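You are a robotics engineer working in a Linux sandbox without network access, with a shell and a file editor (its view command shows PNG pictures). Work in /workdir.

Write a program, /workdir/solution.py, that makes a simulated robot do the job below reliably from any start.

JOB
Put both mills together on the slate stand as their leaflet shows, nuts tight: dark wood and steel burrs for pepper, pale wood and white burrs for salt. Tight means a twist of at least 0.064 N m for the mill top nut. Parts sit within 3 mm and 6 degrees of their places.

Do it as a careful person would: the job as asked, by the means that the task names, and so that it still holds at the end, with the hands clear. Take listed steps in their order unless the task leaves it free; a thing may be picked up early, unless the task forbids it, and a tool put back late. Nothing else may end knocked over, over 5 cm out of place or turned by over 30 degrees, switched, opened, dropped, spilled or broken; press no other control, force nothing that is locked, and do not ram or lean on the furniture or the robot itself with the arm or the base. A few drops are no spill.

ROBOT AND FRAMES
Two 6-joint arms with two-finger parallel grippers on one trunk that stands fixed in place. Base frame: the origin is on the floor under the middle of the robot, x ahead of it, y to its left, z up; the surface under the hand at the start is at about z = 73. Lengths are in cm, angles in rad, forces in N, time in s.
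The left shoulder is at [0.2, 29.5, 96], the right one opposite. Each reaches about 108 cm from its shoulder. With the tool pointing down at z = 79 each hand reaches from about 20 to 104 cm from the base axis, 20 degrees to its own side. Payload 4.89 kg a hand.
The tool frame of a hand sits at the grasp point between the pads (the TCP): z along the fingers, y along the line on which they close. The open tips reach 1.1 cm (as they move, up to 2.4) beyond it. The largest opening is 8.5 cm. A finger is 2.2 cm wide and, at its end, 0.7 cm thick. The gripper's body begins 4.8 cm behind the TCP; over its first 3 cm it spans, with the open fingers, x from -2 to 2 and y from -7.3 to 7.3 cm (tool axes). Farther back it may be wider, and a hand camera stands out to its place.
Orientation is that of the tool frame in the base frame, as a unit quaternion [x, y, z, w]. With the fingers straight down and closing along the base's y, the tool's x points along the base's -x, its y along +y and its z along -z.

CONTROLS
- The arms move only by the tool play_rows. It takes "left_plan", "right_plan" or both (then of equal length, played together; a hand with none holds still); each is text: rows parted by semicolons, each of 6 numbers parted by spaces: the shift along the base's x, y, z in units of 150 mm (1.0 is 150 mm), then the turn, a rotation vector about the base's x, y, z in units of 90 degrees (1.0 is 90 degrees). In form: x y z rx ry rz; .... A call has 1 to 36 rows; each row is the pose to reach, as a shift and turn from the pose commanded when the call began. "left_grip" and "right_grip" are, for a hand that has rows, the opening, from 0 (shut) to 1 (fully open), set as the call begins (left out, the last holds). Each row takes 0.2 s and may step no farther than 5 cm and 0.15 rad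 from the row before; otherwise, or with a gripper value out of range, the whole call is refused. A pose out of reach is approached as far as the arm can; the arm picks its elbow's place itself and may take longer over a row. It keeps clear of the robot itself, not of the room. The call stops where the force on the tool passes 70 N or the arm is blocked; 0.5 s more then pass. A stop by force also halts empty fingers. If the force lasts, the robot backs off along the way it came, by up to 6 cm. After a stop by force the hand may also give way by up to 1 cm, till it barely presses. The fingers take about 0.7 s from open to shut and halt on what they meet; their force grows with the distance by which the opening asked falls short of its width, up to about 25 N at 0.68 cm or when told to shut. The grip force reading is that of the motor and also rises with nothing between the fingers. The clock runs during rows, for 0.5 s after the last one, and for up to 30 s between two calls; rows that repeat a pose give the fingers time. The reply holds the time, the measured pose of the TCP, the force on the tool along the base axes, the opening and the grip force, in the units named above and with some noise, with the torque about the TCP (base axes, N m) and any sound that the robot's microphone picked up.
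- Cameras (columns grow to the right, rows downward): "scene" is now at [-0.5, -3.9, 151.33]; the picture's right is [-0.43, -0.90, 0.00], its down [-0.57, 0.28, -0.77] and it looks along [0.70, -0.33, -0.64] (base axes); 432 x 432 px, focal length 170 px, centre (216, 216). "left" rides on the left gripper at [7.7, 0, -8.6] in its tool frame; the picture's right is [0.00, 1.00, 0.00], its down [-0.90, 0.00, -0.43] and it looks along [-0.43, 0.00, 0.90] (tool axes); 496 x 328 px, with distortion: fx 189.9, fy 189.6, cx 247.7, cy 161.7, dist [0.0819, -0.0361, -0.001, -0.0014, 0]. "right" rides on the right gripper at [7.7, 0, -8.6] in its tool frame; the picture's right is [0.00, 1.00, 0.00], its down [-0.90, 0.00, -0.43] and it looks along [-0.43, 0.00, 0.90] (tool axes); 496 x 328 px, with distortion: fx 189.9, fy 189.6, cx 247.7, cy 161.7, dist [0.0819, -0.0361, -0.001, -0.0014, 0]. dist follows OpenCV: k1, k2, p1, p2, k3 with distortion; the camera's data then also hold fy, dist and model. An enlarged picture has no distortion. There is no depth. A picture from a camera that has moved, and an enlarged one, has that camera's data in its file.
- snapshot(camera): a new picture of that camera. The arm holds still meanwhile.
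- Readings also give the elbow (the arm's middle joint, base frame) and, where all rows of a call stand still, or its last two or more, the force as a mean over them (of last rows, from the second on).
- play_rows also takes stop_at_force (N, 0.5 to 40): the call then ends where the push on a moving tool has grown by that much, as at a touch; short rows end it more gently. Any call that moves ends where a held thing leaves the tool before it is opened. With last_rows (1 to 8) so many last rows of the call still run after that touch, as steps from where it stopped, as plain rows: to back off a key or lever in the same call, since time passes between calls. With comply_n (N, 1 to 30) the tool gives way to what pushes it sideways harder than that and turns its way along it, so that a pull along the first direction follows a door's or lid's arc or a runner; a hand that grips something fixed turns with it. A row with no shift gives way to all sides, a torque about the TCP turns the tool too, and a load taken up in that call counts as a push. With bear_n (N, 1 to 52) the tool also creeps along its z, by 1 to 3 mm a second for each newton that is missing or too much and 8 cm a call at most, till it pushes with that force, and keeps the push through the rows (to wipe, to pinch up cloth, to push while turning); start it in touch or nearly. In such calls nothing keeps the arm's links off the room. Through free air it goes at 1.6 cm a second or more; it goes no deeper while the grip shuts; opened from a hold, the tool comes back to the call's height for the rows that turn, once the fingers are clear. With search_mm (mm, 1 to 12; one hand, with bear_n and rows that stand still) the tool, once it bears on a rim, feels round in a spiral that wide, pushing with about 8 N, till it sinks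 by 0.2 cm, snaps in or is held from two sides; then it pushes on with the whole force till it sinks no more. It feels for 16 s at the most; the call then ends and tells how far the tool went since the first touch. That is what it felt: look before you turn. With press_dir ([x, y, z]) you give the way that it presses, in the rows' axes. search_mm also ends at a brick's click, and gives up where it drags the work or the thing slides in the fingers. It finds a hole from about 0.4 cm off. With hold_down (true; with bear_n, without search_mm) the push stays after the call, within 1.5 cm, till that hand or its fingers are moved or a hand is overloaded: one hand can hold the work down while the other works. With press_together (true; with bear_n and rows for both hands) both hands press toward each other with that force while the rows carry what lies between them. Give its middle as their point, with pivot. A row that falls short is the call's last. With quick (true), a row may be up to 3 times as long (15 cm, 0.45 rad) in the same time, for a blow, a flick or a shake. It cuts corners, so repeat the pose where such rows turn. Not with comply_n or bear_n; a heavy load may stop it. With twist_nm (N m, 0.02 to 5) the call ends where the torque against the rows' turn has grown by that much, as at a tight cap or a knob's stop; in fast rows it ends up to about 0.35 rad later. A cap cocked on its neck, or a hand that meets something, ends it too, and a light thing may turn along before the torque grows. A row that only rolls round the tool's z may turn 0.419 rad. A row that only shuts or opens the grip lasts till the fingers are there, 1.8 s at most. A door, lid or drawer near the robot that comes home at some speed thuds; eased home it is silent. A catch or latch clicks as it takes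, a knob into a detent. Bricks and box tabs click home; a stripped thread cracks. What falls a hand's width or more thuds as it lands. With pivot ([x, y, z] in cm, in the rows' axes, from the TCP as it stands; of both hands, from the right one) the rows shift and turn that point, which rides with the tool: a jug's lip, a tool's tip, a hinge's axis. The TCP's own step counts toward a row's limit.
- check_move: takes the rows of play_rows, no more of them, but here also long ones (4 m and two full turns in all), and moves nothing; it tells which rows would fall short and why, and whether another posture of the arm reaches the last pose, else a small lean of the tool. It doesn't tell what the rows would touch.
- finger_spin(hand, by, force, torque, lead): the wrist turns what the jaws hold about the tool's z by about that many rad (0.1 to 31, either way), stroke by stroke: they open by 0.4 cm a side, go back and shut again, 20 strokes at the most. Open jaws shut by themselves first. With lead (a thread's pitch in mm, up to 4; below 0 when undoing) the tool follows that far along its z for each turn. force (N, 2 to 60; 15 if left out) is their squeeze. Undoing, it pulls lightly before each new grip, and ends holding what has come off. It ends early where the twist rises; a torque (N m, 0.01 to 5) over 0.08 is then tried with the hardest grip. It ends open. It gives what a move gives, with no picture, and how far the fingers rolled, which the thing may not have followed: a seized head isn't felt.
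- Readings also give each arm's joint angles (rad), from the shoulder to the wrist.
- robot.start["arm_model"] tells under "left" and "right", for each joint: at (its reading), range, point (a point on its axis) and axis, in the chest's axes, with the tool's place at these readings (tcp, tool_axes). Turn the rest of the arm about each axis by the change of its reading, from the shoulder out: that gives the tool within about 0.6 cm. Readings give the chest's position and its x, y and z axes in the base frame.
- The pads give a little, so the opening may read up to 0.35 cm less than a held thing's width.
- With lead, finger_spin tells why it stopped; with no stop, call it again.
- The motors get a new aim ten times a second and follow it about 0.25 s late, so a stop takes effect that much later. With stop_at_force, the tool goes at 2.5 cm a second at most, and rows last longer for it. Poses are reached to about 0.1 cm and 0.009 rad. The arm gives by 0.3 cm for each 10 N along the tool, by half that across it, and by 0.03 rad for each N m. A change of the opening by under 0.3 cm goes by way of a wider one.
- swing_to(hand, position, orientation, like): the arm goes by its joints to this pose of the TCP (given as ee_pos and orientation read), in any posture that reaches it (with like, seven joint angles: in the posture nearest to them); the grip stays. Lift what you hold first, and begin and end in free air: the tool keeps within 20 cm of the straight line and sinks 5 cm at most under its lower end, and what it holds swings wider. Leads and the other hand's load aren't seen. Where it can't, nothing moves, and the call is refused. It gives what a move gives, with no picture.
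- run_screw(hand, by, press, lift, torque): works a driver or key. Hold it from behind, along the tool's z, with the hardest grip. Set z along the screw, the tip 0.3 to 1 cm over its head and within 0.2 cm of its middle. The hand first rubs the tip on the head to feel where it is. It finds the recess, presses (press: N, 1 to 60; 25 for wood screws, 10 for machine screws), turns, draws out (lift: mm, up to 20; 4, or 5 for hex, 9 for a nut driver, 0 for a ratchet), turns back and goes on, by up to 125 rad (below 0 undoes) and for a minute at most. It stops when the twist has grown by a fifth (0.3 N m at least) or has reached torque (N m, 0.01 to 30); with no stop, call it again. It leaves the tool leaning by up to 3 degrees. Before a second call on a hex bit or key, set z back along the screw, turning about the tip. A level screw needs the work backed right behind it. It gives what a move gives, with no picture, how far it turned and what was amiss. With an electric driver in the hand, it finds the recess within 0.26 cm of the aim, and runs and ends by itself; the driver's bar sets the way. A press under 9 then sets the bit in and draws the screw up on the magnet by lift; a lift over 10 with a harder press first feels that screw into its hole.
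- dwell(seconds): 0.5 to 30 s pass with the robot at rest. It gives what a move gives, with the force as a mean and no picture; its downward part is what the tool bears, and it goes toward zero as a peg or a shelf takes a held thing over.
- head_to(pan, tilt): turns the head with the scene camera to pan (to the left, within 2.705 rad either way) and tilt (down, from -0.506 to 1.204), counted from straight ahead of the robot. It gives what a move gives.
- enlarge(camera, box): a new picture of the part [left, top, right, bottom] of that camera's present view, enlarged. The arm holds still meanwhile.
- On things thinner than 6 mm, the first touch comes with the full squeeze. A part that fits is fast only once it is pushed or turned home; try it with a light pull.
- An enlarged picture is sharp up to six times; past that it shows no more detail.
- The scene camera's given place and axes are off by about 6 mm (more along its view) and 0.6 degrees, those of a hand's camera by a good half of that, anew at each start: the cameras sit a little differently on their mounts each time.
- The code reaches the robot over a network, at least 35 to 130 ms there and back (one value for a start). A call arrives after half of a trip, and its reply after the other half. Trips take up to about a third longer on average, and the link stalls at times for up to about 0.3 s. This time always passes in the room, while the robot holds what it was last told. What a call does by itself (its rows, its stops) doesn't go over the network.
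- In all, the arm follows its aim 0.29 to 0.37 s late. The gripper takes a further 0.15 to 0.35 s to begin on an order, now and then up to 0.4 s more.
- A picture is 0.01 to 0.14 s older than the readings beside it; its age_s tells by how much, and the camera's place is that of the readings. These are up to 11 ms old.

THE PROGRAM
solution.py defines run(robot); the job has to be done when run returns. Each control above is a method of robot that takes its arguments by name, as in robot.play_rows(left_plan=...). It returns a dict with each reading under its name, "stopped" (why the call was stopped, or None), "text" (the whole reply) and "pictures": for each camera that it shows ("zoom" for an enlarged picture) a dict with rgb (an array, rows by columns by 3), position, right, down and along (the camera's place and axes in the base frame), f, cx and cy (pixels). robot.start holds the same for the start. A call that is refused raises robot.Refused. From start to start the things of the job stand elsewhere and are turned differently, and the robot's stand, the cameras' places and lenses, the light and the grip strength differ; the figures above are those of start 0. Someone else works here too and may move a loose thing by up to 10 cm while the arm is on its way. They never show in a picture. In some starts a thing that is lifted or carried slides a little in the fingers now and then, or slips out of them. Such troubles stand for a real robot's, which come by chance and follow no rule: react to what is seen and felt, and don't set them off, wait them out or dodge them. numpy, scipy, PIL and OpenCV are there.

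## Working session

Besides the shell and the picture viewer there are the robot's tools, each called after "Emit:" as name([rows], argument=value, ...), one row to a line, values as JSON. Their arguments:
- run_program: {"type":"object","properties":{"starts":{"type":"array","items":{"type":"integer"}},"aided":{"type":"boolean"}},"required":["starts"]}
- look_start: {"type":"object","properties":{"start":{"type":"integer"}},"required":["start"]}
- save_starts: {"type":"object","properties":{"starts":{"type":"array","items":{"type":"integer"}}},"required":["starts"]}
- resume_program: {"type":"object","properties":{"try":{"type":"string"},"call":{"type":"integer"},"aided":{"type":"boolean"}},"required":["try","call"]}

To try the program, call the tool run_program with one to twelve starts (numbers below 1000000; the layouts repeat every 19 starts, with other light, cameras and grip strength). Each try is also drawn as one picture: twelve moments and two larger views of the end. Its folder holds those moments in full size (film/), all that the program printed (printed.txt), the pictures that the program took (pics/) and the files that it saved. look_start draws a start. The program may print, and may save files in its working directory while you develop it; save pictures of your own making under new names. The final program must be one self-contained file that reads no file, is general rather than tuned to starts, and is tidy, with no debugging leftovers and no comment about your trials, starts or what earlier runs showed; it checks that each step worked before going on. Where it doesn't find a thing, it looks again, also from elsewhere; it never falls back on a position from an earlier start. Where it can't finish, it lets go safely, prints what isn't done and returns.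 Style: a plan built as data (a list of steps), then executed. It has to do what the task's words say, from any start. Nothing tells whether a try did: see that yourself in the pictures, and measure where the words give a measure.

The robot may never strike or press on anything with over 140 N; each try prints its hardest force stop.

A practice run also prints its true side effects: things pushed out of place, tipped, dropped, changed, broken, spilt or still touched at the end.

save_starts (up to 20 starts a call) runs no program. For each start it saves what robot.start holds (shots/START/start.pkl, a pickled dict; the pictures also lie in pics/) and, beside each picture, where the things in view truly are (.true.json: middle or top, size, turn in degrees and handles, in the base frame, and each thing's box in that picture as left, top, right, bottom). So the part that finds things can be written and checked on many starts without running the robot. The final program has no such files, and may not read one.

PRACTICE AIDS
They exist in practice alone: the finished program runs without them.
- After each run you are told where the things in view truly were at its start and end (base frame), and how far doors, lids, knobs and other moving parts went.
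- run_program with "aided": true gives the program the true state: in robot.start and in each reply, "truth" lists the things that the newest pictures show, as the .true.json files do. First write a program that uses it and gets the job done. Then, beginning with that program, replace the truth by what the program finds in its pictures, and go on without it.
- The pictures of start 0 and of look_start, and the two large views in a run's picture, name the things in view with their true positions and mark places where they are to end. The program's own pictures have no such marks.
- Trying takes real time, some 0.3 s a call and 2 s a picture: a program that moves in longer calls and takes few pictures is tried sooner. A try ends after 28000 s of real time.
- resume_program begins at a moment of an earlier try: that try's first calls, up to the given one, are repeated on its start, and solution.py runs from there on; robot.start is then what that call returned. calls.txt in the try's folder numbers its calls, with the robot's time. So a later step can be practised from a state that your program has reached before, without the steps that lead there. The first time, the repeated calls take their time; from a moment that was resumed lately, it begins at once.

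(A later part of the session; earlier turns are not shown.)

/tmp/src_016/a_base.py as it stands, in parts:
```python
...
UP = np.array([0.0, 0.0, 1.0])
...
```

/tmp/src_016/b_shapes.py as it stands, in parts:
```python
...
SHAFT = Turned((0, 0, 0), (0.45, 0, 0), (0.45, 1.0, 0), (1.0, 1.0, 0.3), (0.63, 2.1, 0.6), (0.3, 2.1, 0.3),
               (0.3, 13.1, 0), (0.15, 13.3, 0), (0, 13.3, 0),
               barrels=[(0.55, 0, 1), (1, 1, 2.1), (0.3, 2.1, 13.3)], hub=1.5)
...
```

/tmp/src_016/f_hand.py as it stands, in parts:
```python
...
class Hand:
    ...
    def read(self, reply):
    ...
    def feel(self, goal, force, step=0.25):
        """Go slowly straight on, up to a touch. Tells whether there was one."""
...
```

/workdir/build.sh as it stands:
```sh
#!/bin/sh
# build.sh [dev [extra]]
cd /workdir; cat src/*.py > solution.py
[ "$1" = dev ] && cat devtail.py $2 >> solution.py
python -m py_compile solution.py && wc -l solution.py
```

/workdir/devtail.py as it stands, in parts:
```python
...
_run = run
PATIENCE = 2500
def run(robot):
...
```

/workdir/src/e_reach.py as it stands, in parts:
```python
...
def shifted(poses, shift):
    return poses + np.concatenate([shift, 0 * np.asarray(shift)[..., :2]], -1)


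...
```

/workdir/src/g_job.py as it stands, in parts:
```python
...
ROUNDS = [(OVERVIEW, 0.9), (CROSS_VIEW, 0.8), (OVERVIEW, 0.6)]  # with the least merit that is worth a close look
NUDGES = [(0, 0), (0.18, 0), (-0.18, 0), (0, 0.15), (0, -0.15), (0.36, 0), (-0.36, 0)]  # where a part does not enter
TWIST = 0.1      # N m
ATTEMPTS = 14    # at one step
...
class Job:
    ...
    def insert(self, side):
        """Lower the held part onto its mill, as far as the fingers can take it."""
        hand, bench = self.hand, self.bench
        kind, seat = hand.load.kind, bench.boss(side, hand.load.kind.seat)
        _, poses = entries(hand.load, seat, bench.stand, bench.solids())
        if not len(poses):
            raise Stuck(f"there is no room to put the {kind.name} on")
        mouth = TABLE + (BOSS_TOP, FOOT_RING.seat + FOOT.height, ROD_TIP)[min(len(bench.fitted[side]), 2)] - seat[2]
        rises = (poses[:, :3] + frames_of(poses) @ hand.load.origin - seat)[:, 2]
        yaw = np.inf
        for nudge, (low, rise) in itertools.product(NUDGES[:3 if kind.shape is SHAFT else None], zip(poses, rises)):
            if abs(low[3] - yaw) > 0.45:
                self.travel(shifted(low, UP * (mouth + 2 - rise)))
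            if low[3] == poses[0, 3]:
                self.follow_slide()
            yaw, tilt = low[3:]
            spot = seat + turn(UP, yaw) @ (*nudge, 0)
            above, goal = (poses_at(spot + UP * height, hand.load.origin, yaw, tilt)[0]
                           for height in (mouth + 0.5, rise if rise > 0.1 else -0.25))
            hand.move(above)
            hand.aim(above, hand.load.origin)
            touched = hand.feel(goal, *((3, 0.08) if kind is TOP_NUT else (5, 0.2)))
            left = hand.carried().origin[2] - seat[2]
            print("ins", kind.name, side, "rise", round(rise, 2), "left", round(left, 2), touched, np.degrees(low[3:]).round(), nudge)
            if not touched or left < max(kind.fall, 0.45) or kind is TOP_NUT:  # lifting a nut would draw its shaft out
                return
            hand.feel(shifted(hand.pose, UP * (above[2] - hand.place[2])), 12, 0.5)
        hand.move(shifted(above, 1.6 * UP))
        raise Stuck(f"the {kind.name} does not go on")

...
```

```bash
cd /workdir && python - <<'E'
def sub(f,a,b,n=1):
    s=open(f).read(); assert s.count(a)>=1,(f,a); open(f,'w').write(s.replace(a,b) if n==0 else s.replace(a,b,n))
g='src/g_job.py'
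sub(g,'''NUDGES = [(0, 0), (0.18, 0), (-0.18, 0), (0, 0.15), (0, -0.15), (0.36, 0), (-0.36, 0)]  # where a part does not enter
''','''# Shifts, ahead and across, with which a part that does not go on is tried again.
NUDGES = [(0, 0), (0.18, 0), (-0.18, 0), (0, 0.18), (0, -0.18), (0.4, 0), (-0.4, 0)]
''')
sub(g,'''        yaw = np.inf
        for nudge, (low, rise) in itertools.product(NUDGES[:3 if kind.shape is SHAFT else None], zip(poses, rises)):
            if abs(low[3] - yaw) > 0.45:
''','''        yaw, off_centre = np.inf, None
        for nudge, (low, rise) in itertools.product(NUDGES, zip(poses, rises)):
            if nudge == off_centre:
                continue
            if abs(low[3] - yaw) > 0.45:
''')
sub(g,'''                return
            hand.feel(shifted(hand.pose, UP * (above[2] - hand.place[2])), 12, 0.5)
''','''                return
            off_centre = nudge if left > 0.85 else None  # it has missed the hole, so no twist helps
            hand.feel(shifted(hand.pose, UP * (above[2] - hand.place[2])), 12, 0.5)
''')
E
cp -r src /tmp/src_018
(OMP_NUM_THREADS=1 timeout 570 python -u t22.py 0 1 3 4 9 11 13 > /tmp/o0 2>&1 &  OMP_NUM_THREADS=1 timeout 570 python -u t22.py 15 16 6 7 18 2 5 > /tmp/o1 2>&1; wait); cat /tmp/o0 /tmp/o1 | cut -c1-330
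```

```text
0 t [10.  8. 25. 11.  0.] MB 265 walls [[48.6, -60.9], [104.7, 10.8]] stand (array([-0.09,  0.08]), np.float64(0.5)) True hold [90, -85]
     16 ['top nut [ 68.2 -49.8  73.8] d32.66 m2.25 z1.0', 'spring [55.7 13.3 73.6] d0.12 m1.57 z0.0']
1 t [ 8.  6. 19.  7.  0.] MB 265 walls [[49.5, -60.9], [105.3, 17.4]] stand (array([ 0.03, -0.02]), np.float64(-0.0)) True hold [-91, 90]
     16 ['top nut [ 64.8 -36.1  73.8] d34.40 m1.66 z1.0', 'spring [ 73.3 -30.4  74.1] d0.28 m0.99 z1.0']
3 t [10.  8. 21. 10.  0.] MB 265 walls [[70.8, -70.2], [109.8, 14.7]] stand (array([0.06, 0.06]), np.float64(-0.2)) True hold [86, -90]
     17 []
4 t [11.  9. 23.  9.  0.] MB 265 walls [[66.9, -60.6]] stand (array([-0.02,  0.03]), np.float64(0.2)) True hold [92, -90]
     17 []
9 t [11.  9. 24.  8.  0.] MB 265 walls [[53.7, -75.3], [105.0, 17.4]] stand (array([-0.02,  0.02]), np.float64(-0.3)) True hold [-88, 91]
     16 ['top nut [ 60.4 -43.7  73.8] d42.58 m2.32 z1.0']
11 t [11.  9. 25.  9.  0.] MB 266 walls [[48.0, -65.7], [99.9, 16.8]] stand (array([-0.09, -0.01]), np.float64(-0.3)) True hold [90, -90]
     16 ['top nut [ 65.3 -37.1  73.8] d38.22 m2.04 z1.0']
13 t [10.  8. 21. 10.  8.  0.] MB 266 walls [[48.9, -70.5], [100.2, 19.8]] stand (array([-0.02, -0.08]), np.float64(-0.3)) True hold [91, -90]
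     16 ['dark head [ 43.  -40.8  74.7] d0.32 m1.14 z1.0', 'top nut [ 55.1 -63.2  73.8] d58.27 m1.99 z1.0', 'top bearing [ 53.5 -41.2  73.8] d0.35 m1.14 z1.0']
15 t [10.  8. 25.  8.  7.  0.] MB 258 walls [[49.2, -65.7], [99.6, 16.8]] stand (array([-0.01, -0.01]), np.float64(0.3)) True hold [-88, 94]
     16 ['top nut [ 58.5 -16.9  73.8] d26.25 m2.28 z1.0', 'spring [60.8  0.3 75.3] d0.66 m1.11 z0.0']
16 t [ 7.  6. 20.  7.  0.] MB 258 walls [[48.0, -70.8], [99.9, 12.3]] stand (array([-0.06,  0.02]), np.float64(-0.2)) True hold [86, -90]
     16 ['top nut [ 52.1 -45.1  73.8] d30.06 m2.12 z1.0']
6 t [10.  8. 26.  8.  0.] MB 266 walls [[48.6, -60.6], [105.6, 11.4]] stand (array([0.01, 0.02]), np.float64(-0.1)) True hold [90, -88]
     16 ['top nut [ 43.1 -27.3  73.8] d9.45 m1.86 z1.0']
7 t [12.  9. 24.  9.  0.] MB 266 walls [[48.3, -65.7], [99.9, 17.4]] stand (array([-0.02, -0.01]), np.float64(-0.7)) True hold [-94, 90]
     16 ['top nut [ 57.7 -38.9  73.8] d31.47 m2.02 z1.0']
18 t [11.  7. 24. 10.  0.] MB 267 walls [[73.8, -75.3], [99.9, 16.8]] stand (array([0.15, 0.19]), np.float64(0.3)) False hold [90, -90]
     16 ['top nut [ 76.5 -62.6  73.8] d63.03 m2.06 z1.0']
2 t [11.  9. 25.  9.  0.] MB 268 walls [[53.7, -65.7], [109.8, 20.7]] stand (array([-0.03, -0.03]), np.float64(-0.4)) True hold [-90, 90]
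     16 ['top nut [ 53.7 -30.5  73.8] d15.33 m2.06 z1.0']
5 t [11.  9. 23.  9.  0.] MB 273 walls [[49.2, -60.9], [98.1, -27.9]] stand (array([-0.02, -0.05]), np.float64(-0.1)) True hold [92, -82]
     17 []
```

```bash
cd /workdir && sed -i 's/^PATIENCE = 2500$/PATIENCE = 3300/' devtail.py && ./build.sh dev && cp solution.py sol_018.py && OMP_NUM_THREADS=1 timeout 500 python -u t19.py 0 13
```

```text
1823 solution.py
0 85 simt 634 263 foot ring c1.4 y5 t5; spring c2.2 y-65 t-30; spring c2.3 y96 t15; dark body c2.0 y0 t-25; pale body c2.0 y-35 t-25; top bearing c1.8 y-60 t-15; top nut c2.2 y65 t20; EXAMINE
13 129 simt 647 268 EXAMINE; steel burr r c2.5 y0 t30; dark body c2.0 y0 t-25; pale body c2.0 y0 t-25; pale head c2.1 y-55 t-25; top nut c2.0 y-60 t-15; EXAMINE
```

Emit:
run_program(starts=[100,101,102,103,104,105,106,107,108,109,110,111])

```text
start 100: the program ran to its end; ended at 1382 s after 531 calls; force stops 0; side effects: none; picture: runs/018_start100/film.png
truly, at the start (base frame, cm): slate mill stand middle [56.9, -21.1, 74.6], turned -91.0 degrees; foot ring middle [49.2, 4.8, 73.8], turned -145.0 degrees; steel burr shaft middle [71.1, -17.8, 80.3], turned -82.0 degrees; steel burr ring middle [59.2, -0.2, 73.6], turned 63.0 degrees; burr spring middle [66.4, -31.0, 74.1], turned 17.0 degrees; pepper mill body middle [72.8, 4.6, 76.8], turned 43.0 degrees; top bearing middle [42.1, -18.6, 73.8], turned -5.0 degrees; pepper mill head middle [38.4, 2.1, 74.7], turned -56.0 degrees; foot ring middle [61.5, -50.2, 73.8], turned 155.0 degrees; ceramic burr shaft middle [70.9, -27.6, 80.3], turned -88.0 degrees; ceramic burr ring middle [63.1, -39.9, 73.6], turned -10.0 degrees; burr spring middle [76.1, -15.5, 74.1], turned 74.0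 degrees; salt mill body middle [37.0, -47.2, 76.8], turned -18.0 degrees; top bearing middle [54.7, -45.9, 73.8], turned -9.0 degrees; salt mill head middle [31.6, -25.6, 74.7], turned 118.0 degrees; mill top nut middle [40.0, -24.4, 73.8], turned -48.0 degrees
truly, at the end (base frame, cm): slate mill stand middle [56.9, -21.1, 74.6], turned -91.0 degrees; foot ring middle [57.0, -16.6, 76.2], turned -140.0 degrees; steel burr shaft middle [57.0, -16.6, 82.2], turned -97.0 degrees; steel burr ring middle [57.0, -16.5, 77.1], turned 63.0 degrees; burr spring middle [57.1, -16.5, 78.8], turned 5.0 degrees; pepper mill body middle [57.1, -16.5, 80.8], turned 48.0 degrees; top bearing middle [57.0, -16.5, 84.6], turned -1.0 degrees; pepper mill head middle [57.0, -16.5, 86.3], turned -50.0 degrees; foot ring middle [56.8, -25.8, 76.2], turned -135.0 degrees; ceramic burr shaft middle [56.8, -25.7, 82.2], turned -99.0 degrees; ceramic burr ring middle [56.8, -25.7, 77.1], turned -7.0 degrees; burr spring middle [56.9, -25.7, 78.8], turned 61.0 degrees; salt mill body middle [56.8, -25.7, 80.8], turned -28.0 degrees; top bearing middle [56.8, -25.7, 84.6], turned 35.0 degrees; salt mill head middle [56.8, -25.7, 86.3], turned 120.0 degrees; mill top nut middle [57.0, -16.6, 88.8], turned -48.0 degrees
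Both mills are together and their nuts are tight.

start 101: the program ran to its end; ended at 1911 s after 698 calls; force stops 0; side effects: none; picture: runs/018_start101/film.png
truly, at the start (base frame, cm): slate mill stand middle [66.2, -22.8, 74.6], turned -100.0 degrees; foot ring middle [54.0, -33.6, 73.8], turned 174.0 degrees; steel burr shaft middle [77.5, -16.3, 80.3], turned -89.0 degrees; steel burr ring middle [75.0, 4.3, 73.6], turned 9.0 degrees; burr spring middle [65.2, -37.2, 74.1], turned -11.0 degrees; pepper mill body middle [77.7, 15.8, 76.8], turned 124.0 degrees; top bearing middle [71.4, -2.9, 73.8], turned 111.0 degrees; pepper mill head middle [44.5, -5.8, 74.7], turned -39.0 degrees; foot ring middle [60.8, -5.2, 73.8], turned -165.0 degrees; ceramic burr shaft middle [77.9, -29.4, 80.3], turned -90.0 degrees; ceramic burr ring middle [51.3, -16.0, 73.6], turned 95.0 degrees; burr spring middle [73.9, -59.3, 74.1], turned 59.0 degrees; salt mill body middle [71.7, -45.1, 76.8], turned -99.0 degrees; top bearing middle [38.4, -50.9, 73.8], turned -18.0 degrees; salt mill head middle [53.9, -44.4, 74.7], turned -16.0 degrees; mill top nut middle [45.6, -18.2, 73.8], turned -7.0 degrees
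truly, at the end (base frame, cm): slate mill stand middle [66.2, -22.8, 74.6], turned -100.0 degrees; foot ring middle [67.0, -18.3, 76.2], turned 179.0 degrees; steel burr ring middle [67.0, -18.3, 77.1], turned 21.0 degrees; burr spring middle [67.0, -18.3, 78.8], turned -4.0 degrees; pepper mill body middle [67.0, -18.4, 80.8], turned 131.0 degrees; top bearing middle [67.0, -18.3, 84.6], turned 114.0 degrees; pepper mill head middle [67.0, -18.3, 86.3], turned -35.0 degrees; foot ring middle [65.4, -27.3, 76.2], turned -164.0 degrees; ceramic burr shaft middle [65.4, -27.3, 82.2], turned -108.0 degrees; ceramic burr ring middle [65.4, -27.3, 77.1], turned 105.0 degrees; burr spring middle [65.4, -27.3, 78.8], turned -18.0 degrees; salt mill body middle [65.4, -27.3, 80.8], turned -95.0 degrees; top bearing middle [65.4, -27.4, 84.6], turned -64.0 degrees; salt mill head middle [65.4, -27.4, 86.3], turned -11.0 degrees; mill top nut middle [67.0, -18.2, 88.8], turned -6.0 degrees; mill top nut middle [65.4, -27.3, 88.8], turned -174.0 degrees
Both mills are together and their nuts are tight.

start 102: the program ran to its end; ended at 1456 s after 543 calls; force stops 0; side effects: none; picture: runs/018_start102/film.png
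truly, at the start (base frame, cm): slate mill stand middle [56.4, -25.7, 74.6], turned -90.0 degrees; foot ring middle [42.9, -19.9, 73.8], turned 74.0 degrees; steel burr shaft middle [65.1, -27.3, 80.3], turned -94.0 degrees; steel burr ring middle [64.1, -41.0, 73.6], turned 41.0 degrees; burr spring middle [48.6, -24.3, 74.1], turned 148.0 degrees; pepper mill body middle [56.5, -10.8, 76.8], turned -121.0 degrees; top bearing middle [47.3, -29.5, 73.8], turned -85.0 degrees; pepper mill head middle [47.5, -2.0, 74.7], turned 82.0 degrees; foot ring middle [48.7, -52.7, 73.8], turned -71.0 degrees; ceramic burr shaft middle [73.2, -38.2, 80.3], turned -89.0 degrees; ceramic burr ring middle [40.6, -60.2, 73.6], turned 158.0 degrees; burr spring middle [56.4, -46.4, 74.1], turned 88.0 degrees; salt mill body middle [66.3, -57.4, 76.8], turned 7.0 degrees; top bearing middle [36.2, -30.1, 73.8], turned 62.0 degrees; salt mill head middle [49.0, -44.5, 74.7], turned 119.0 degrees; mill top nut middle [69.7, -9.8, 73.8], turned 64.0 degrees
truly, at the end (base frame, cm): slate mill stand middle [56.4, -25.7, 74.6], turned -90.0 degrees; foot ring middle [56.4, -21.1, 76.2], turned 80.0 degrees; steel burr shaft middle [56.4, -21.1, 82.2], turned -98.0 degrees; steel burr ring middle [56.4, -21.1, 77.1], turned 43.0 degrees; burr spring middle [56.3, -30.4, 78.8], turned 135.0 degrees; pepper mill body middle [56.4, -21.1, 80.8], turned -117.0 degrees; top bearing middle [56.4, -21.2, 84.6], turned -69.0 degrees; pepper mill head middle [56.4, -21.2, 86.3], turned 85.0 degrees; foot ring middle [56.3, -30.3, 76.2], turned -92.0 degrees; ceramic burr shaft middle [56.4, -30.3, 82.2], turned -98.0 degrees; ceramic burr ring middle [56.3, -30.3, 77.1], turned 113.0 degrees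; burr spring middle [56.4, -21.1, 78.8], turned 66.0 degrees; salt mill body middle [56.3, -30.3, 80.8], turned 60.0 degrees; top bearing middle [56.4, -30.4, 84.6], turned 72.0 degrees; salt mill head middle [56.4, -30.4, 86.3], turned 120.0 degrees; mill top nut middle [56.4, -21.1, 88.8], turned 63.0 degrees
Both mills are together and their nuts are tight.

start 103: the program ran to its end; ended at 1493 s after 575 calls; force stops 0; side effects: none; picture: runs/018_start103/film.png
truly, at the start (base frame, cm): slate mill stand middle [64.5, -28.0, 74.6], turned -90.0 degrees; foot ring middle [57.5, 13.2, 73.8], turned 175.0 degrees; steel burr shaft middle [75.6, -23.2, 80.3], turned -86.0 degrees; steel burr ring middle [84.3, 5.4, 73.6], turned 6.0 degrees; burr spring middle [72.7, -36.4, 74.1], turned 6.0 degrees; pepper mill body middle [40.5, -26.8, 76.8], turned 160.0 degrees; top bearing middle [65.9, -6.7, 73.8], turned 114.0 degrees; pepper mill head middle [67.0, 11.2, 74.7], turned 150.0 degrees; foot ring middle [56.8, -10.0, 73.8], turned -138.0 degrees; ceramic burr shaft middle [76.7, -33.7, 80.3], turned -90.0 degrees; ceramic burr ring middle [68.4, -13.3, 73.6], turned 73.0 degrees; burr spring middle [61.6, -45.1, 74.1], turned -147.0 degrees; salt mill body middle [47.5, -48.8, 76.8], turned 73.0 degrees; top bearing middle [48.8, -32.2, 73.8], turned -6.0 degrees; salt mill head middle [48.7, -40.6, 74.7], turned 56.0 degrees; mill top nut middle [52.0, 0.7, 73.8], turned 171.0 degrees
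truly, at the end (base frame, cm): slate mill stand middle [64.5, -28.0, 74.6], turned -90.0 degrees; foot ring middle [64.5, -32.6, 76.2], turned 179.0 degrees; steel burr shaft middle [64.5, -23.4, 82.2], turned -97.0 degrees; steel burr ring middle [64.5, -23.3, 77.1], turned 15.0 degrees; burr spring middle [64.5, -32.5, 78.8], turned -3.0 degrees; pepper mill body middle [64.5, -23.3, 80.8], turned 165.0 degrees; top bearing middle [64.5, -23.3, 84.6], turned 120.0 degrees; pepper mill head middle [64.5, -23.3, 86.3], turned 154.0 degrees; foot ring middle [64.5, -23.4, 76.2], turned -136.0 degrees; ceramic burr shaft middle [64.5, -32.6, 82.2], turned -98.0 degrees; ceramic burr ring middle [64.5, -32.6, 77.1], turned 103.0 degrees; burr spring middle [64.6, -23.4, 78.8], turned -140.0 degrees; salt mill body middle [64.5, -32.6, 80.8], turned 79.0 degrees; top bearing middle [64.5, -32.6, 84.6], turned -3.0 degrees; salt mill head middle [64.5, -32.6, 86.3], turned 60.0 degrees; mill top nut middle [64.5, -23.4, 88.8], turned 169.0 degrees
Both mills are together and their nuts are tight.

start 104: the program ran to its end; ended at 1341 s after 467 calls; force stops 0; side effects: none; picture: runs/018_start104/film.png
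truly, at the start (base frame, cm): slate mill stand middle [52.6, -31.0, 74.6], turned 3.0 degrees; foot ring middle [58.1, -14.2, 73.8], turned -121.0 degrees; steel burr shaft middle [74.9, -33.1, 80.3], turned -88.0 degrees; steel burr ring middle [68.1, -44.9, 73.6], turned -81.0 degrees; burr spring middle [62.9, -8.1, 74.1], turned 36.0 degrees; pepper mill body middle [75.7, -16.9, 76.8], turned -180.0 degrees; top bearing middle [69.9, -11.3, 73.8], turned 73.0 degrees; pepper mill head middle [38.2, -28.1, 74.7], turned 63.0 degrees; foot ring middle [54.1, -50.1, 73.8], turned 172.0 degrees; ceramic burr shaft middle [76.0, -45.1, 80.3], turned -89.0 degrees; ceramic burr ring middle [67.0, -35.1, 73.6], turned 113.0 degrees; burr spring middle [68.7, -52.4, 74.1], turned -18.0 degrees; salt mill body middle [55.1, -66.6, 76.8], turned 151.0 degrees; top bearing middle [68.9, -59.6, 73.8], turned -113.0 degrees; salt mill head middle [82.6, -66.0, 74.7], turned 75.0 degrees; mill top nut middle [67.3, -1.7, 73.8], turned 127.0 degrees
truly, at the end (base frame, cm): slate mill stand middle [52.6, -31.0, 74.6], turned 3.0 degrees; foot ring middle [57.1, -30.8, 76.2], turned -117.0 degrees; steel burr shaft middle [48.0, -31.2, 82.2], turned -95.0 degrees; steel burr ring middle [48.0, -31.2, 77.1], turned -70.0 degrees; burr spring middle [47.9, -31.3, 78.8], turned 25.0 degrees; pepper mill body middle [48.0, -31.2, 80.8], turned 155.0 degrees; top bearing middle [48.0, -31.2, 84.6], turned 77.0 degrees; pepper mill head middle [48.0, -31.3, 86.3], turned 53.0 degrees; foot ring middle [48.0, -31.2, 76.2], turned 177.0 degrees; ceramic burr shaft middle [57.2, -30.8, 82.2], turned -95.0 degrees; ceramic burr ring middle [57.2, -30.8, 77.1], turned 116.0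 degrees; burr spring middle [57.2, -30.8, 78.8], turned -26.0 degrees; salt mill body middle [57.2, -30.8, 80.8], turned 127.0 degrees; top bearing middle [57.2, -30.8, 84.6], turned -96.0 degrees; salt mill head middle [57.1, -30.8, 86.3], turned 155.0 degrees; mill top nut middle [48.0, -31.2, 88.8], turned 124.0 degrees
Both mills are together and their nuts are tight.

start 105: the program ran to its end; ended at 1256 s after 445 calls; force stops 0; side effects: none; picture: runs/018_start105/film.png
truly, at the start (base frame, cm): slate mill stand middle [60.8, -28.7, 74.6], turned -83.0 degrees; foot ring middle [45.3, -22.3, 73.8], turned -106.0 degrees; steel burr shaft middle [70.7, -23.6, 80.3], turned -92.0 degrees; steel burr ring middle [35.5, -20.0, 73.6], turned 148.0 degrees; burr spring middle [47.1, -28.0, 74.1], turned 126.0 degrees; pepper mill body middle [70.4, -6.5, 76.8], turned 18.0 degrees; top bearing middle [71.7, 9.5, 73.8], turned 128.0 degrees; pepper mill head middle [49.2, -3.3, 74.7], turned -108.0 degrees; foot ring middle [44.1, -44.5, 73.8], turned -102.0 degrees; ceramic burr shaft middle [71.2, -34.6, 80.3], turned -94.0 degrees; ceramic burr ring middle [59.8, -14.1, 73.6], turned 11.0 degrees; burr spring middle [72.0, -49.8, 74.1], turned -58.0 degrees; salt mill body middle [69.0, -57.2, 76.8], turned 1.0 degrees; top bearing middle [66.9, -51.2, 73.8], turned 16.0 degrees; salt mill head middle [35.9, -27.7, 74.7], turned -124.0 degrees; mill top nut middle [58.3, -6.7, 73.8], turned -83.0 degrees
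truly, at the end (base frame, cm): slate mill stand middle [60.8, -28.7, 74.6], turned -83.0 degrees; foot ring middle [61.4, -33.3, 76.2], turned -96.0 degrees; steel burr shaft middle [60.2, -24.2, 82.2], turned -90.0 degrees; steel burr ring middle [60.3, -24.2, 77.1], turned 173.0 degrees; burr spring middle [60.2, -24.1, 78.8], turned 122.0 degrees; pepper mill body middle [60.3, -24.2, 80.8], turned 24.0 degrees; top bearing middle [60.2, -24.2, 84.6], turned 134.0 degrees; pepper mill head middle [60.2, -24.2, 86.3], turned -101.0 degrees; foot ring middle [60.3, -24.2, 76.2], turned -97.0 degrees; ceramic burr shaft middle [61.4, -33.3, 82.2], turned -90.0 degrees; ceramic burr ring middle [61.4, -33.3, 77.1], turned 37.0 degrees; burr spring middle [61.4, -33.3, 78.8], turned -81.0 degrees; salt mill body middle [61.4, -33.3, 80.8], turned 60.0 degrees; top bearing middle [61.4, -33.2, 84.6], turned 51.0 degrees; salt mill head middle [61.4, -33.2, 86.3], turned -120.0 degrees; mill top nut middle [60.2, -24.2, 88.8], turned -83.0 degrees
Both mills are together and their nuts are tight.

start 106: the program ran to its end; ended at 1367 s after 460 calls; force stops 0; side effects: none; picture: runs/018_start106/film.png
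truly, at the start (base frame, cm): slate mill stand middle [47.1, -24.6, 74.6], turned 4.0 degrees; foot ring middle [61.3, -10.9, 73.8], turned -22.0 degrees; steel burr shaft middle [71.7, -22.3, 80.3], turned -90.0 degrees; steel burr ring middle [66.9, -3.7, 73.6], turned 7.0 degrees; burr spring middle [63.2, -42.7, 74.1], turned -103.0 degrees; pepper mill body middle [62.3, 6.2, 76.8], turned -13.0 degrees; top bearing middle [42.9, -1.6, 73.8], turned 74.0 degrees; pepper mill head middle [45.0, -10.3, 74.7], turned -81.0 degrees; foot ring middle [48.3, -41.3, 73.8], turned -102.0 degrees; ceramic burr shaft middle [71.7, -33.7, 80.3], turned -90.0 degrees; ceramic burr ring middle [64.8, -19.1, 73.6], turned -17.0 degrees; burr spring middle [48.2, -55.5, 74.1], turned 7.0 degrees; salt mill body middle [68.5, -59.0, 76.8], turned 119.0 degrees; top bearing middle [57.5, -37.7, 73.8], turned -122.0 degrees; salt mill head middle [38.4, -45.2, 74.7], turned 81.0 degrees; mill top nut middle [78.4, -1.2, 73.8], turned -156.0 degrees
truly, at the end (base frame, cm): slate mill stand middle [47.1, -24.6, 74.6], turned 4.0 degrees; foot ring middle [51.6, -24.4, 76.2], turned -16.0 degrees; steel burr shaft middle [42.5, -24.9, 82.2], turned -92.0 degrees; steel burr ring middle [42.5, -24.9, 77.1], turned 15.0 degrees; burr spring middle [42.4, -24.9, 78.8], turned -123.0 degrees; pepper mill body middle [42.4, -25.0, 80.8], turned -37.0 degrees; top bearing middle [42.4, -24.9, 84.6], turned 80.0 degrees; pepper mill head middle [42.4, -24.9, 86.3], turned -76.0 degrees; foot ring middle [42.5, -24.9, 76.2], turned -97.0 degrees; ceramic burr shaft middle [51.6, -24.3, 82.2], turned -93.0 degrees; ceramic burr ring middle [51.6, -24.3, 77.1], turned -12.0 degrees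; burr spring middle [51.6, -24.3, 78.8], turned -39.0 degrees; salt mill body middle [51.6, -24.4, 80.8], turned 175.0 degrees; top bearing middle [51.6, -24.3, 84.6], turned -117.0 degrees; salt mill head middle [51.6, -24.3, 86.3], turned 85.0 degrees; mill top nut middle [51.6, -24.3, 88.8], turned -157.0 degrees
Both mills are together and their nuts are tight.

start 107: the program ran to its end; ended at 1431 s after 542 calls; force stops 0; side effects: none; picture: runs/018_start107/film.png
truly, at the start (base frame, cm): slate mill stand middle [61.7, -28.1, 74.6], turned -88.0 degrees; foot ring middle [70.3, -2.0, 73.8], turned 95.0 degrees; steel burr shaft middle [72.3, -17.3, 80.3], turned -93.0 degrees; steel burr ring middle [52.5, -3.0, 73.6], turned 14.0 degrees; burr spring middle [52.6, -25.2, 74.1], turned 149.0 degrees; pepper mill body middle [60.6, 15.2, 76.8], turned 120.0 degrees; top bearing middle [30.1, -13.7, 73.8], turned -34.0 degrees; pepper mill head middle [39.1, -25.2, 74.7], turned -93.0 degrees; foot ring middle [60.4, -46.6, 73.8], turned -27.0 degrees; ceramic burr shaft middle [71.1, -28.7, 80.3], turned -89.0 degrees; ceramic burr ring middle [51.5, -52.2, 73.6], turned 49.0 degrees; burr spring middle [64.4, -3.5, 74.1], turned 111.0 degrees; salt mill body middle [71.4, -47.0, 76.8], turned -1.0 degrees; top bearing middle [44.5, -44.6, 73.8], turned 25.0 degrees; salt mill head middle [65.8, -54.3, 74.7], turned 175.0 degrees; mill top nut middle [47.0, -34.2, 73.8], turned -8.0 degrees
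truly, at the end (base frame, cm): slate mill stand middle [61.7, -28.1, 74.6], turned -88.0 degrees; foot ring middle [61.5, -23.6, 76.2], turned 135.0 degrees; steel burr shaft middle [61.6, -23.5, 82.2], turned -95.0 degrees; steel burr ring middle [61.6, -23.6, 77.1], turned 21.0 degrees; burr spring middle [61.9, -32.7, 78.8], turned 127.0 degrees; pepper mill body middle [61.6, -23.5, 80.8], turned 127.0 degrees; top bearing middle [61.6, -23.5, 84.6], turned -28.0 degrees; pepper mill head middle [61.6, -23.5, 86.3], turned -91.0 degrees; foot ring middle [61.8, -32.7, 76.2], turned 34.0 degrees; ceramic burr shaft middle [61.8, -32.7, 82.2], turned -96.0 degrees; ceramic burr ring middle [61.9, -32.7, 77.1], turned 3.0 degrees; burr spring middle [61.5, -23.5, 78.8], turned 95.0 degrees; salt mill body middle [61.9, -32.7, 80.8], turned 30.0 degrees; top bearing middle [61.8, -32.7, 84.6], turned 29.0 degrees; salt mill head middle [61.8, -32.7, 86.3], turned -96.0 degrees; mill top nut middle [61.8, -32.7, 88.8], turned -10.0 degrees
Both mills are together and their nuts are tight.

start 108: the program ran to its end; ended at 1454 s after 519 calls; force stops 0; side effects: none; picture: runs/018_start108/film.png
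truly, at the start (base frame, cm): slate mill stand middle [62.9, -31.8, 74.6], turned -92.0 degrees; foot ring middle [50.7, -24.9, 73.8], turned 135.0 degrees; steel burr shaft middle [72.7, -28.3, 80.3], turned -90.0 degrees; steel burr ring middle [34.8, -32.0, 73.6], turned -70.0 degrees; burr spring middle [70.1, -1.5, 74.1], turned -71.0 degrees; pepper mill body middle [51.8, 3.7, 76.8], turned 149.0 degrees; top bearing middle [55.6, -16.3, 73.8], turned -59.0 degrees; pepper mill head middle [43.3, -40.6, 74.7], turned -9.0 degrees; foot ring middle [52.5, -56.2, 73.8], turned 95.0 degrees; ceramic burr shaft middle [72.3, -38.2, 80.3], turned -88.0 degrees; ceramic burr ring middle [46.1, -48.8, 73.6], turned 135.0 degrees; burr spring middle [72.6, -34.7, 75.7], turned -171.0 degrees; salt mill body middle [59.6, -50.5, 76.8], turned -1.0 degrees; top bearing middle [53.9, -41.2, 73.8], turned 109.0 degrees; salt mill head middle [82.4, -62.4, 74.7], turned 119.0 degrees; mill top nut middle [71.3, -7.2, 73.8], turned -22.0 degrees
truly, at the end (base frame, cm): slate mill stand middle [62.9, -31.8, 74.6], turned -92.0 degrees; foot ring middle [62.8, -36.4, 76.2], turned 140.0 degrees; steel burr shaft middle [63.1, -27.2, 82.2], turned -100.0 degrees; steel burr ring middle [63.1, -27.1, 77.1], turned -65.0 degrees; burr spring middle [63.0, -27.2, 78.8], turned -88.0 degrees; pepper mill body middle [63.1, -27.1, 80.8], turned 154.0 degrees; top bearing middle [63.1, -27.2, 84.6], turned -49.0 degrees; pepper mill head middle [63.1, -27.2, 86.3], turned -8.0 degrees; foot ring middle [63.1, -27.2, 76.2], turned 100.0 degrees; ceramic burr shaft middle [62.8, -36.4, 82.2], turned -100.0 degrees; ceramic burr ring middle [62.8, -36.3, 77.1], turned 140.0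 degrees; burr spring middle [62.8, -36.4, 78.8], turned -139.0 degrees; salt mill body middle [62.8, -36.4, 80.8], turned 5.0 degrees; top bearing middle [62.8, -36.4, 84.6], turned 111.0 degrees; salt mill head middle [62.8, -36.4, 86.3], turned 2.0 degrees; mill top nut middle [63.1, -27.2, 88.8], turned -26.0 degrees
Both mills are together and their nuts are tight.

start 109: the program ran to its end; ended at 1330 s after 453 calls; force stops 0; side effects: none; picture: runs/018_start109/film.png
truly, at the start (base frame, cm): slate mill stand middle [65.8, -19.2, 74.6], turned -82.0 degrees; foot ring middle [61.7, 17.0, 73.8], turned -108.0 degrees; steel burr shaft middle [77.4, -14.5, 80.3], turned -91.0 degrees; steel burr ring middle [60.6, -5.6, 73.6], turned -25.0 degrees; burr spring middle [56.1, -31.3, 74.1], turned 123.0 degrees; pepper mill body middle [62.8, 2.4, 76.8], turned 95.0 degrees; top bearing middle [46.2, -3.5, 73.8], turned 162.0 degrees; pepper mill head middle [61.1, -33.7, 74.7], turned -3.0 degrees; foot ring middle [51.2, -9.9, 73.8], turned -88.0 degrees; ceramic burr shaft middle [76.7, -28.7, 80.3], turned -90.0 degrees; ceramic burr ring middle [70.4, -39.0, 73.6], turned -166.0 degrees; burr spring middle [61.0, -45.7, 74.1], turned 94.0 degrees; salt mill body middle [53.1, -53.8, 76.8], turned -113.0 degrees; top bearing middle [38.6, -31.2, 73.8], turned 155.0 degrees; salt mill head middle [78.9, -47.1, 74.7], turned 66.0 degrees; mill top nut middle [46.5, -16.0, 73.8], turned -66.0 degrees
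truly, at the end (base frame, cm): slate mill stand middle [65.8, -19.2, 74.6], turned -82.0 degrees; foot ring middle [66.4, -23.8, 76.2], turned -102.0 degrees; steel burr ring middle [65.2, -14.6, 77.1], turned 39.0 degrees; burr spring middle [65.2, -14.7, 78.8], turned 115.0 degrees; pepper mill body middle [65.2, -14.7, 80.8], turned 100.0 degrees; top bearing middle [65.3, -14.7, 84.6], turned 172.0 degrees; pepper mill head middle [65.3, -14.7, 86.3], turned -19.0 degrees; foot ring middle [65.2, -14.7, 76.2], turned -83.0 degrees; ceramic burr shaft middle [66.4, -23.8, 82.2], turned -90.0 degrees; ceramic burr ring middle [66.4, -23.8, 77.1], turned -168.0 degrees; burr spring middle [66.4, -23.8, 78.8], turned -170.0 degrees; salt mill body middle [66.5, -23.8, 80.8], turned -44.0 degrees; top bearing middle [66.4, -23.8, 84.6], turned 158.0 degrees; salt mill head middle [66.4, -23.8, 86.3], turned 125.0 degrees; mill top nut middle [65.2, -14.7, 88.8], turned -72.0 degrees; mill top nut middle [66.4, -23.8, 88.8], turned -159.0 degrees
Both mills are together and their nuts are tight.

start 110: the program ran to its end; ended at 1822 s after 706 calls; force stops 0; side effects: none; picture: runs/018_start110/film.png
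truly, at the start (base frame, cm): slate mill stand middle [62.0, -30.8, 74.6], turned -95.0 degrees; foot ring middle [42.5, 9.1, 73.8], turned -120.0 degrees; steel burr shaft middle [73.9, -21.0, 80.3], turned -88.0 degrees; steel burr ring middle [39.0, -15.0, 73.6], turned -121.0 degrees; burr spring middle [60.5, 0.1, 75.8], turned 12.0 degrees; pepper mill body middle [81.1, -2.7, 76.8], turned 160.0 degrees; top bearing middle [61.2, -0.3, 73.8], turned -104.0 degrees; pepper mill head middle [61.8, -8.5, 74.7], turned 131.0 degrees; foot ring middle [45.1, -23.1, 73.8], turned -136.0 degrees; ceramic burr shaft middle [73.2, -32.0, 80.3], turned -86.0 degrees; ceramic burr ring middle [54.2, -52.4, 73.6], turned -4.0 degrees; burr spring middle [59.9, -63.6, 74.1], turned 170.0 degrees; salt mill body middle [43.2, -49.0, 76.8], turned -23.0 degrees; top bearing middle [68.0, -49.0, 73.8], turned 9.0 degrees; salt mill head middle [51.5, -35.1, 74.7], turned -70.0 degrees; mill top nut middle [48.6, -41.2, 73.8], turned -69.0 degrees
truly, at the end (base frame, cm): slate mill stand middle [62.0, -30.8, 74.6], turned -95.0 degrees; foot ring middle [62.3, -26.2, 76.2], turned -115.0 degrees; steel burr ring middle [62.3, -26.1, 77.1], turned -122.0 degrees; burr spring middle [61.6, -35.3, 78.8], turned -27.0 degrees; pepper mill body middle [62.3, -26.1, 80.8], turned 175.0 degrees; top bearing middle [62.3, -26.2, 84.6], turned -88.0 degrees; pepper mill head middle [62.3, -26.2, 86.3], turned 137.0 degrees; foot ring middle [61.6, -35.3, 76.2], turned -131.0 degrees; ceramic burr shaft middle [61.6, -35.3, 82.2], turned -102.0 degrees; ceramic burr ring middle [61.6, -35.3, 77.1], turned -19.0 degrees; burr spring middle [62.4, -26.2, 78.8], turned -115.0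 degrees; salt mill body middle [61.7, -35.3, 80.8], turned -19.0 degrees; top bearing middle [61.6, -35.3, 84.6], turned 17.0 degrees; salt mill head middle [61.6, -35.3, 86.3], turned -62.0 degrees; mill top nut middle [62.4, -26.2, 88.8], turned -72.0 degrees; mill top nut middle [61.6, -35.3, 88.8], turned -113.0 degrees
Both mills are together and their nuts are tight.

start 111: the program ran to its end; ended at 1356 s after 479 calls; force stops 0; side effects: none; picture: runs/018_start111/film.png
truly, at the start (base frame, cm): slate mill stand middle [61.6, -36.2, 74.6], turned -94.0 degrees; foot ring middle [54.9, -12.7, 73.8], turned -138.0 degrees; steel burr shaft middle [70.6, -26.0, 80.3], turned -90.0 degrees; steel burr ring middle [68.4, -4.6, 73.6], turned -74.0 degrees; burr spring middle [59.6, -51.0, 74.1], turned 137.0 degrees; pepper mill body middle [77.2, -7.7, 76.8], turned -120.0 degrees; top bearing middle [59.5, 7.7, 73.8], turned 161.0 degrees; pepper mill head middle [33.7, -11.3, 74.7], turned 70.0 degrees; foot ring middle [48.1, -22.6, 73.8], turned 77.0 degrees; ceramic burr shaft middle [71.6, -40.8, 80.3], turned -94.0 degrees; ceramic burr ring middle [50.0, -36.9, 73.6], turned 162.0 degrees; burr spring middle [67.4, -58.1, 74.1], turned 1.0 degrees; salt mill body middle [45.2, -46.8, 76.8], turned -137.0 degrees; top bearing middle [62.6, -56.2, 73.8], turned 150.0 degrees; salt mill head middle [36.5, -57.5, 74.7], turned 2.0 degrees; mill top nut middle [34.3, -20.9, 73.8], turned 83.0 degrees
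truly, at the end (base frame, cm): slate mill stand middle [61.6, -36.2, 74.6], turned -94.0 degrees; foot ring middle [61.9, -31.6, 76.2], turned -133.0 degrees; steel burr shaft middle [61.9, -31.6, 82.2], turned -102.0 degrees; steel burr ring middle [61.9, -31.6, 77.1], turned -72.0 degrees; burr spring middle [61.9, -31.6, 78.8], turned 150.0 degrees; pepper mill body middle [61.9, -31.6, 80.8], turned -115.0 degrees; top bearing middle [61.9, -31.5, 84.6], turned 167.0 degrees; pepper mill head middle [61.9, -31.6, 86.3], turned 76.0 degrees; foot ring middle [61.2, -40.8, 76.2], turned 83.0 degrees; ceramic burr shaft middle [61.2, -40.7, 82.2], turned -102.0 degrees; ceramic burr ring middle [61.2, -40.8, 77.1], turned 170.0 degrees; burr spring middle [61.3, -40.7, 78.8], turned 0.0 degrees; salt mill body middle [61.3, -40.7, 80.8], turned -133.0 degrees; top bearing middle [61.2, -40.8, 84.6], turned 161.0 degrees; salt mill head middle [61.2, -40.8, 86.3], turned 6.0 degrees; mill top nut middle [61.2, -40.7, 88.8], turned 87.0 degrees
Both mills are together and their nuts are tight.
```

```bash
cd /workdir && for r in runs/018_start*; do echo "== $r"; grep -E "Trying|END MB|Traceback|LOST" $r/log.txt | cut -c1-150; grep finger_spin $r/log.txt | grep -v "^\[[0-9]* t[0-9]*\] *$" | sed -E "s/.*'by': (-?[0-9]+).*\] w ([0-9.]+).* m (\[[^]]*\]) (.*)/   by \1 w \2 m \3 \4/" | cut -c1-190; done
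```

```text
== runs/018_start100
[216 t420] PRINT Trying again: the fingers missed the spring.
[531 t1382] END MB 254 cpu 185
   by 25 w 3.04 m [0.02, -0.01, 0.0]  {'fingers rolled': 18.151, 'strokes': 7}
   by 25 w 3.04 m [0.02, 0.01, 0.04]  {'fingers rolled': 15.708, 'strokes': 6}
   by 25 w 2.98 m [0.01, 0.0, -0.02] the twist at the wrist rose to the torque asked for {'fingers rolled': 4.084, 'strokes': 4}
   by 25 w 2.93 m [0.01, 0.01, -0.02]  {'fingers rolled': 18.326, 'strokes': 7}
   by 25 w 2.93 m [-0.02, -0.02, 0.01]  {'fingers rolled': 15.708, 'strokes': 6}
   by 25 w 2.93 m [0.04, 0.03, 0.0] the twist at the wrist rose to the torque asked for {'fingers rolled': 3.543, 'strokes': 4}
== runs/018_start101
[312 t622] PRINT Trying again: the pale body is no longer where it was.
[479 t1029] PRINT Trying again: the top nut is not in its place.
[511 t1128] PRINT Trying again: the top nut slipped out of the fingers.
[698 t1911] END MB 265 cpu 373
   by 25 w 0.0 m [0.01, -0.02, -0.02] the grip shut on nothing {'fingers rolled': 2.618, 'strokes': 2}
   by 25 w 2.91 m [0.02, 0.0, -0.02]  {'fingers rolled': 18.326, 'strokes': 7}
   by 25 w 2.91 m [-0.01, 0.02, -0.04]  {'fingers rolled': 15.708, 'strokes': 6}
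   by 25 w 2.91 m [0.02, -0.02, -0.03] the twist at the wrist rose to the torque asked for {'fingers rolled': 3.578, 'strokes': 4}
   by 25 w 3.07 m [-0.01, 0.02, 0.0]  {'fingers rolled': 18.5, 'strokes': 7}
   by 25 w 3.07 m [-0.03, 0.0, 0.01]  {'fingers rolled': 15.533, 'strokes': 6}
   by 25 w 2.99 m [0.01, -0.02, -0.02] the twist at the wrist rose to the torque asked for {'fingers rolled': 3.665, 'strokes': 4}
== runs/018_start102
[334 t727] PRINT Trying again: the fingers missed the top bearing.
[543 t1456] END MB 264 cpu 350
   by 25 w 3.04 m [-0.04, -0.02, 0.01]  {'fingers rolled': 18.326, 'strokes': 7}
   by 25 w 2.96 m [0.0, -0.04, 0.02]  {'fingers rolled': 15.708, 'strokes': 6}
   by 25 w 3.02 m [0.0, -0.03, 0.0] the twist at the wrist rose to the torque asked for {'fingers rolled': 3.648, 'strokes': 4}
   by 25 w 2.97 m [-0.03, 0.02, -0.02]  {'fingers rolled': 18.5, 'strokes': 7}
   by 25 w 2.97 m [-0.01, -0.01, -0.02]  {'fingers rolled': 15.708, 'strokes': 6}
   by 25 w 3.0 m [0.0, 0.05, 0.04] the twist at the wrist rose to the torque asked for {'fingers rolled': 3.648, 'strokes': 4}
== runs/018_start103
[469 t1140] PRINT Trying again: the fingers missed the top nut.
[575 t1493] END MB 258 cpu 259
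   by 25 w 3.04 m [0.0, 0.01, 0.05]  {'fingers rolled': 18.326, 'strokes': 7}
   by 25 w 2.93 m [0.01, 0.0, 0.0]  {'fingers rolled': 15.708, 'strokes': 6}
   by 25 w 2.96 m [0.01, 0.0, 0.0] the twist at the wrist rose to the torque asked for {'fingers rolled': 3.648, 'strokes': 4}
   by 25 w 2.93 m [-0.01, -0.01, 0.01]  {'fingers rolled': 18.5, 'strokes': 7}
   by 25 w 2.93 m [0.0, 0.0, 0.02]  {'fingers rolled': 15.708, 'strokes': 6}
   by 25 w 2.93 m [-0.01, -0.02, -0.02] the twist at the wrist rose to the torque asked for {'fingers rolled': 3.63, 'strokes': 4}
== runs/018_start104
[467 t1341] END MB 242 cpu 161
   by 25 w 3.07 m [-0.02, 0.01, 0.0]  {'fingers rolled': 18.5, 'strokes': 7}
   by 25 w 3.07 m [0.0, 0.0, 0.04]  {'fingers rolled': 15.708, 'strokes': 6}
   by 25 w 3.02 m [0.03, -0.03, -0.02] the twist at the wrist rose to the torque asked for {'fingers rolled': 3.63, 'strokes': 4}
   by 25 w 2.93 m [-0.02, 0.0, -0.02]  {'fingers rolled': 18.5, 'strokes': 7}
   by 25 w 2.93 m [-0.04, -0.01, -0.02]  {'fingers rolled': 15.708, 'strokes': 6}
   by 25 w 3.1 m [0.02, -0.03, -0.01] the twist at the wrist rose to the torque asked for {'fingers rolled': 3.752, 'strokes': 4}
== runs/018_start105
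[445 t1256] END MB 246 cpu 154
   by 25 w 3.06 m [0.01, 0.03, -0.02]  {'fingers rolled': 18.326, 'strokes': 7}
   by 25 w 2.92 m [-0.01, -0.03, 0.01]  {'fingers rolled': 15.708, 'strokes': 6}
   by 25 w 2.97 m [0.01, 0.01, 0.03] the twist at the wrist rose to the torque asked for {'fingers rolled': 3.63, 'strokes': 4}
   by 25 w 2.91 m [0.0, 0.02, 0.02]  {'fingers rolled': 18.5, 'strokes': 7}
   by 25 w 2.91 m [0.03, 0.01, -0.01]  {'fingers rolled': 15.708, 'strokes': 6}
   by 25 w 2.95 m [0.0, -0.01, 0.02] the twist at the wrist rose to the torque asked for {'fingers rolled': 3.63, 'strokes': 4}
== runs/018_start106
[95 t165] PRINT Trying again: the foot ring slipped out of the fingers.
[460 t1367] END MB 256 cpu 202
   by 25 w 3.03 m [-0.02, 0.0, -0.01]  {'fingers rolled': 18.326, 'strokes': 7}
   by 25 w 3.03 m [-0.02, 0.05, -0.02]  {'fingers rolled': 15.708, 'strokes': 6}
   by 25 w 3.01 m [0.03, -0.03, 0.0] the twist at the wrist rose to the torque asked for {'fingers rolled': 3.7, 'strokes': 4}
   by 25 w 3.05 m [0.0, -0.02, -0.02]  {'fingers rolled': 18.326, 'strokes': 7}
   by 25 w 2.98 m [-0.03, 0.03, 0.01]  {'fingers rolled': 15.708, 'strokes': 6}
   by 25 w 3.0 m [-0.01, 0.0, 0.01] the twist at the wrist rose to the torque asked for {'fingers rolled': 4.014, 'strokes': 4}
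== runs/018_start107
[176 t320] PRINT Trying again: the fingers missed the steel burr ring.
[542 t1431] END MB 256 cpu 324
   by 25 w 2.97 m [0.0, -0.01, -0.02]  {'fingers rolled': 18.326, 'strokes': 7}
   by 25 w 2.97 m [-0.03, -0.01, 0.0]  {'fingers rolled': 15.708, 'strokes': 6}
   by 25 w 3.0 m [0.0, 0.0, -0.01] the twist at the wrist rose to the torque asked for {'fingers rolled': 3.787, 'strokes': 4}
   by 25 w 3.02 m [-0.01, 0.0, -0.01]  {'fingers rolled': 18.5, 'strokes': 7}
   by 25 w 2.94 m [-0.02, 0.05, 0.01]  {'fingers rolled': 15.708, 'strokes': 6}
   by 25 w 3.03 m [-0.01, -0.01, 0.04] the twist at the wrist rose to the torque asked for {'fingers rolled': 3.683, 'strokes': 4}
== runs/018_start108
[220 t461] PRINT Trying again: the spring is no longer where it was.
[519 t1454] END MB 254 cpu 205
   by 25 w 3.08 m [-0.02, -0.01, 0.02]  {'fingers rolled': 18.326, 'strokes': 7}
   by 25 w 3.08 m [-0.01, -0.01, 0.0]  {'fingers rolled': 15.708, 'strokes': 6}
   by 25 w 3.05 m [0.0, -0.02, -0.02] the twist at the wrist rose to the torque asked for {'fingers rolled': 3.735, 'strokes': 4}
   by 25 w 3.07 m [0.02, 0.0, 0.0]  {'fingers rolled': 18.5, 'strokes': 7}
   by 25 w 3.05 m [0.04, -0.02, -0.01]  {'fingers rolled': 15.708, 'strokes': 6}
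   by 25 w 2.91 m [0.0, -0.01, 0.0] the twist at the wrist rose to the torque asked for {'fingers rolled': 3.613, 'strokes': 4}
== runs/018_start109
[453 t1330] END MB 263 cpu 162
   by 25 w 2.95 m [0.04, -0.01, 0.01]  {'fingers rolled': 18.151, 'strokes': 7}
   by 25 w 2.95 m [-0.02, 0.01, 0.01]  {'fingers rolled': 15.708, 'strokes': 6}
   by 25 w 3.03 m [-0.02, 0.01, -0.02] the twist at the wrist rose to the torque asked for {'fingers rolled': 4.136, 'strokes': 4}
   by 25 w 3.07 m [-0.02, -0.03, -0.03]  {'fingers rolled': 18.326, 'strokes': 7}
   by 25 w 3.07 m [-0.02, -0.01, 0.03]  {'fingers rolled': 15.708, 'strokes': 6}
   by 25 w 3.01 m [-0.01, 0.01, -0.02] the twist at the wrist rose to the torque asked for {'fingers rolled': 4.032, 'strokes': 4}
== runs/018_start110
[280 t600] PRINT Trying again: the spring is no longer where it was.
[333 t722] PRINT Trying again: the fingers cannot get at the spring.
[362 t788] PRINT Trying again: the fingers cannot get at the spring.
[384 t841] PRINT Trying again: the fingers cannot get at the spring.
[706 t1822] END MB 260 cpu 242
   by 25 w 2.91 m [-0.01, -0.02, 0.02]  {'fingers rolled': 18.326, 'strokes': 7}
   by 25 w 2.91 m [-0.01, -0.03, 0.01]  {'fingers rolled': 15.708, 'strokes': 6}
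   by 25 w 2.97 m [-0.01, 0.0, 0.01] the twist at the wrist rose to the torque asked for {'fingers rolled': 3.63, 'strokes': 4}
   by 25 w 2.93 m [0.03, 0.0, 0.02]  {'fingers rolled': 18.5, 'strokes': 7}
   by 25 w 2.97 m [0.01, 0.01, 0.01]  {'fingers rolled': 15.708, 'strokes': 6}
   by 25 w 2.97 m [-0.02, 0.01, -0.03] the twist at the wrist rose to the torque asked for {'fingers rolled': 3.63, 'strokes': 4}
== runs/018_start111
[479 t1356] END MB 251 cpu 163
   by 25 w 3.12 m [-0.01, -0.01, 0.02]  {'fingers rolled': 18.5, 'strokes': 7}
   by 25 w 3.12 m [0.01, 0.02, -0.01]  {'fingers rolled': 15.708, 'strokes': 6}
   by 25 w 3.02 m [0.01, 0.0, -0.03] the twist at the wrist rose to the torque asked for {'fingers rolled': 3.56, 'strokes': 4}
   by 25 w 3.0 m [-0.01, -0.02, 0.01]  {'fingers rolled': 18.675, 'strokes': 7}
   by 25 w 3.1 m [0.04, -0.01, -0.03]  {'fingers rolled': 15.708, 'strokes': 6}
   by 25 w 3.06 m [-0.04, -0.01, 0.01] the twist at the wrist rose to the torque asked for {'fingers rolled': 3.56, 'strokes': 4}
```

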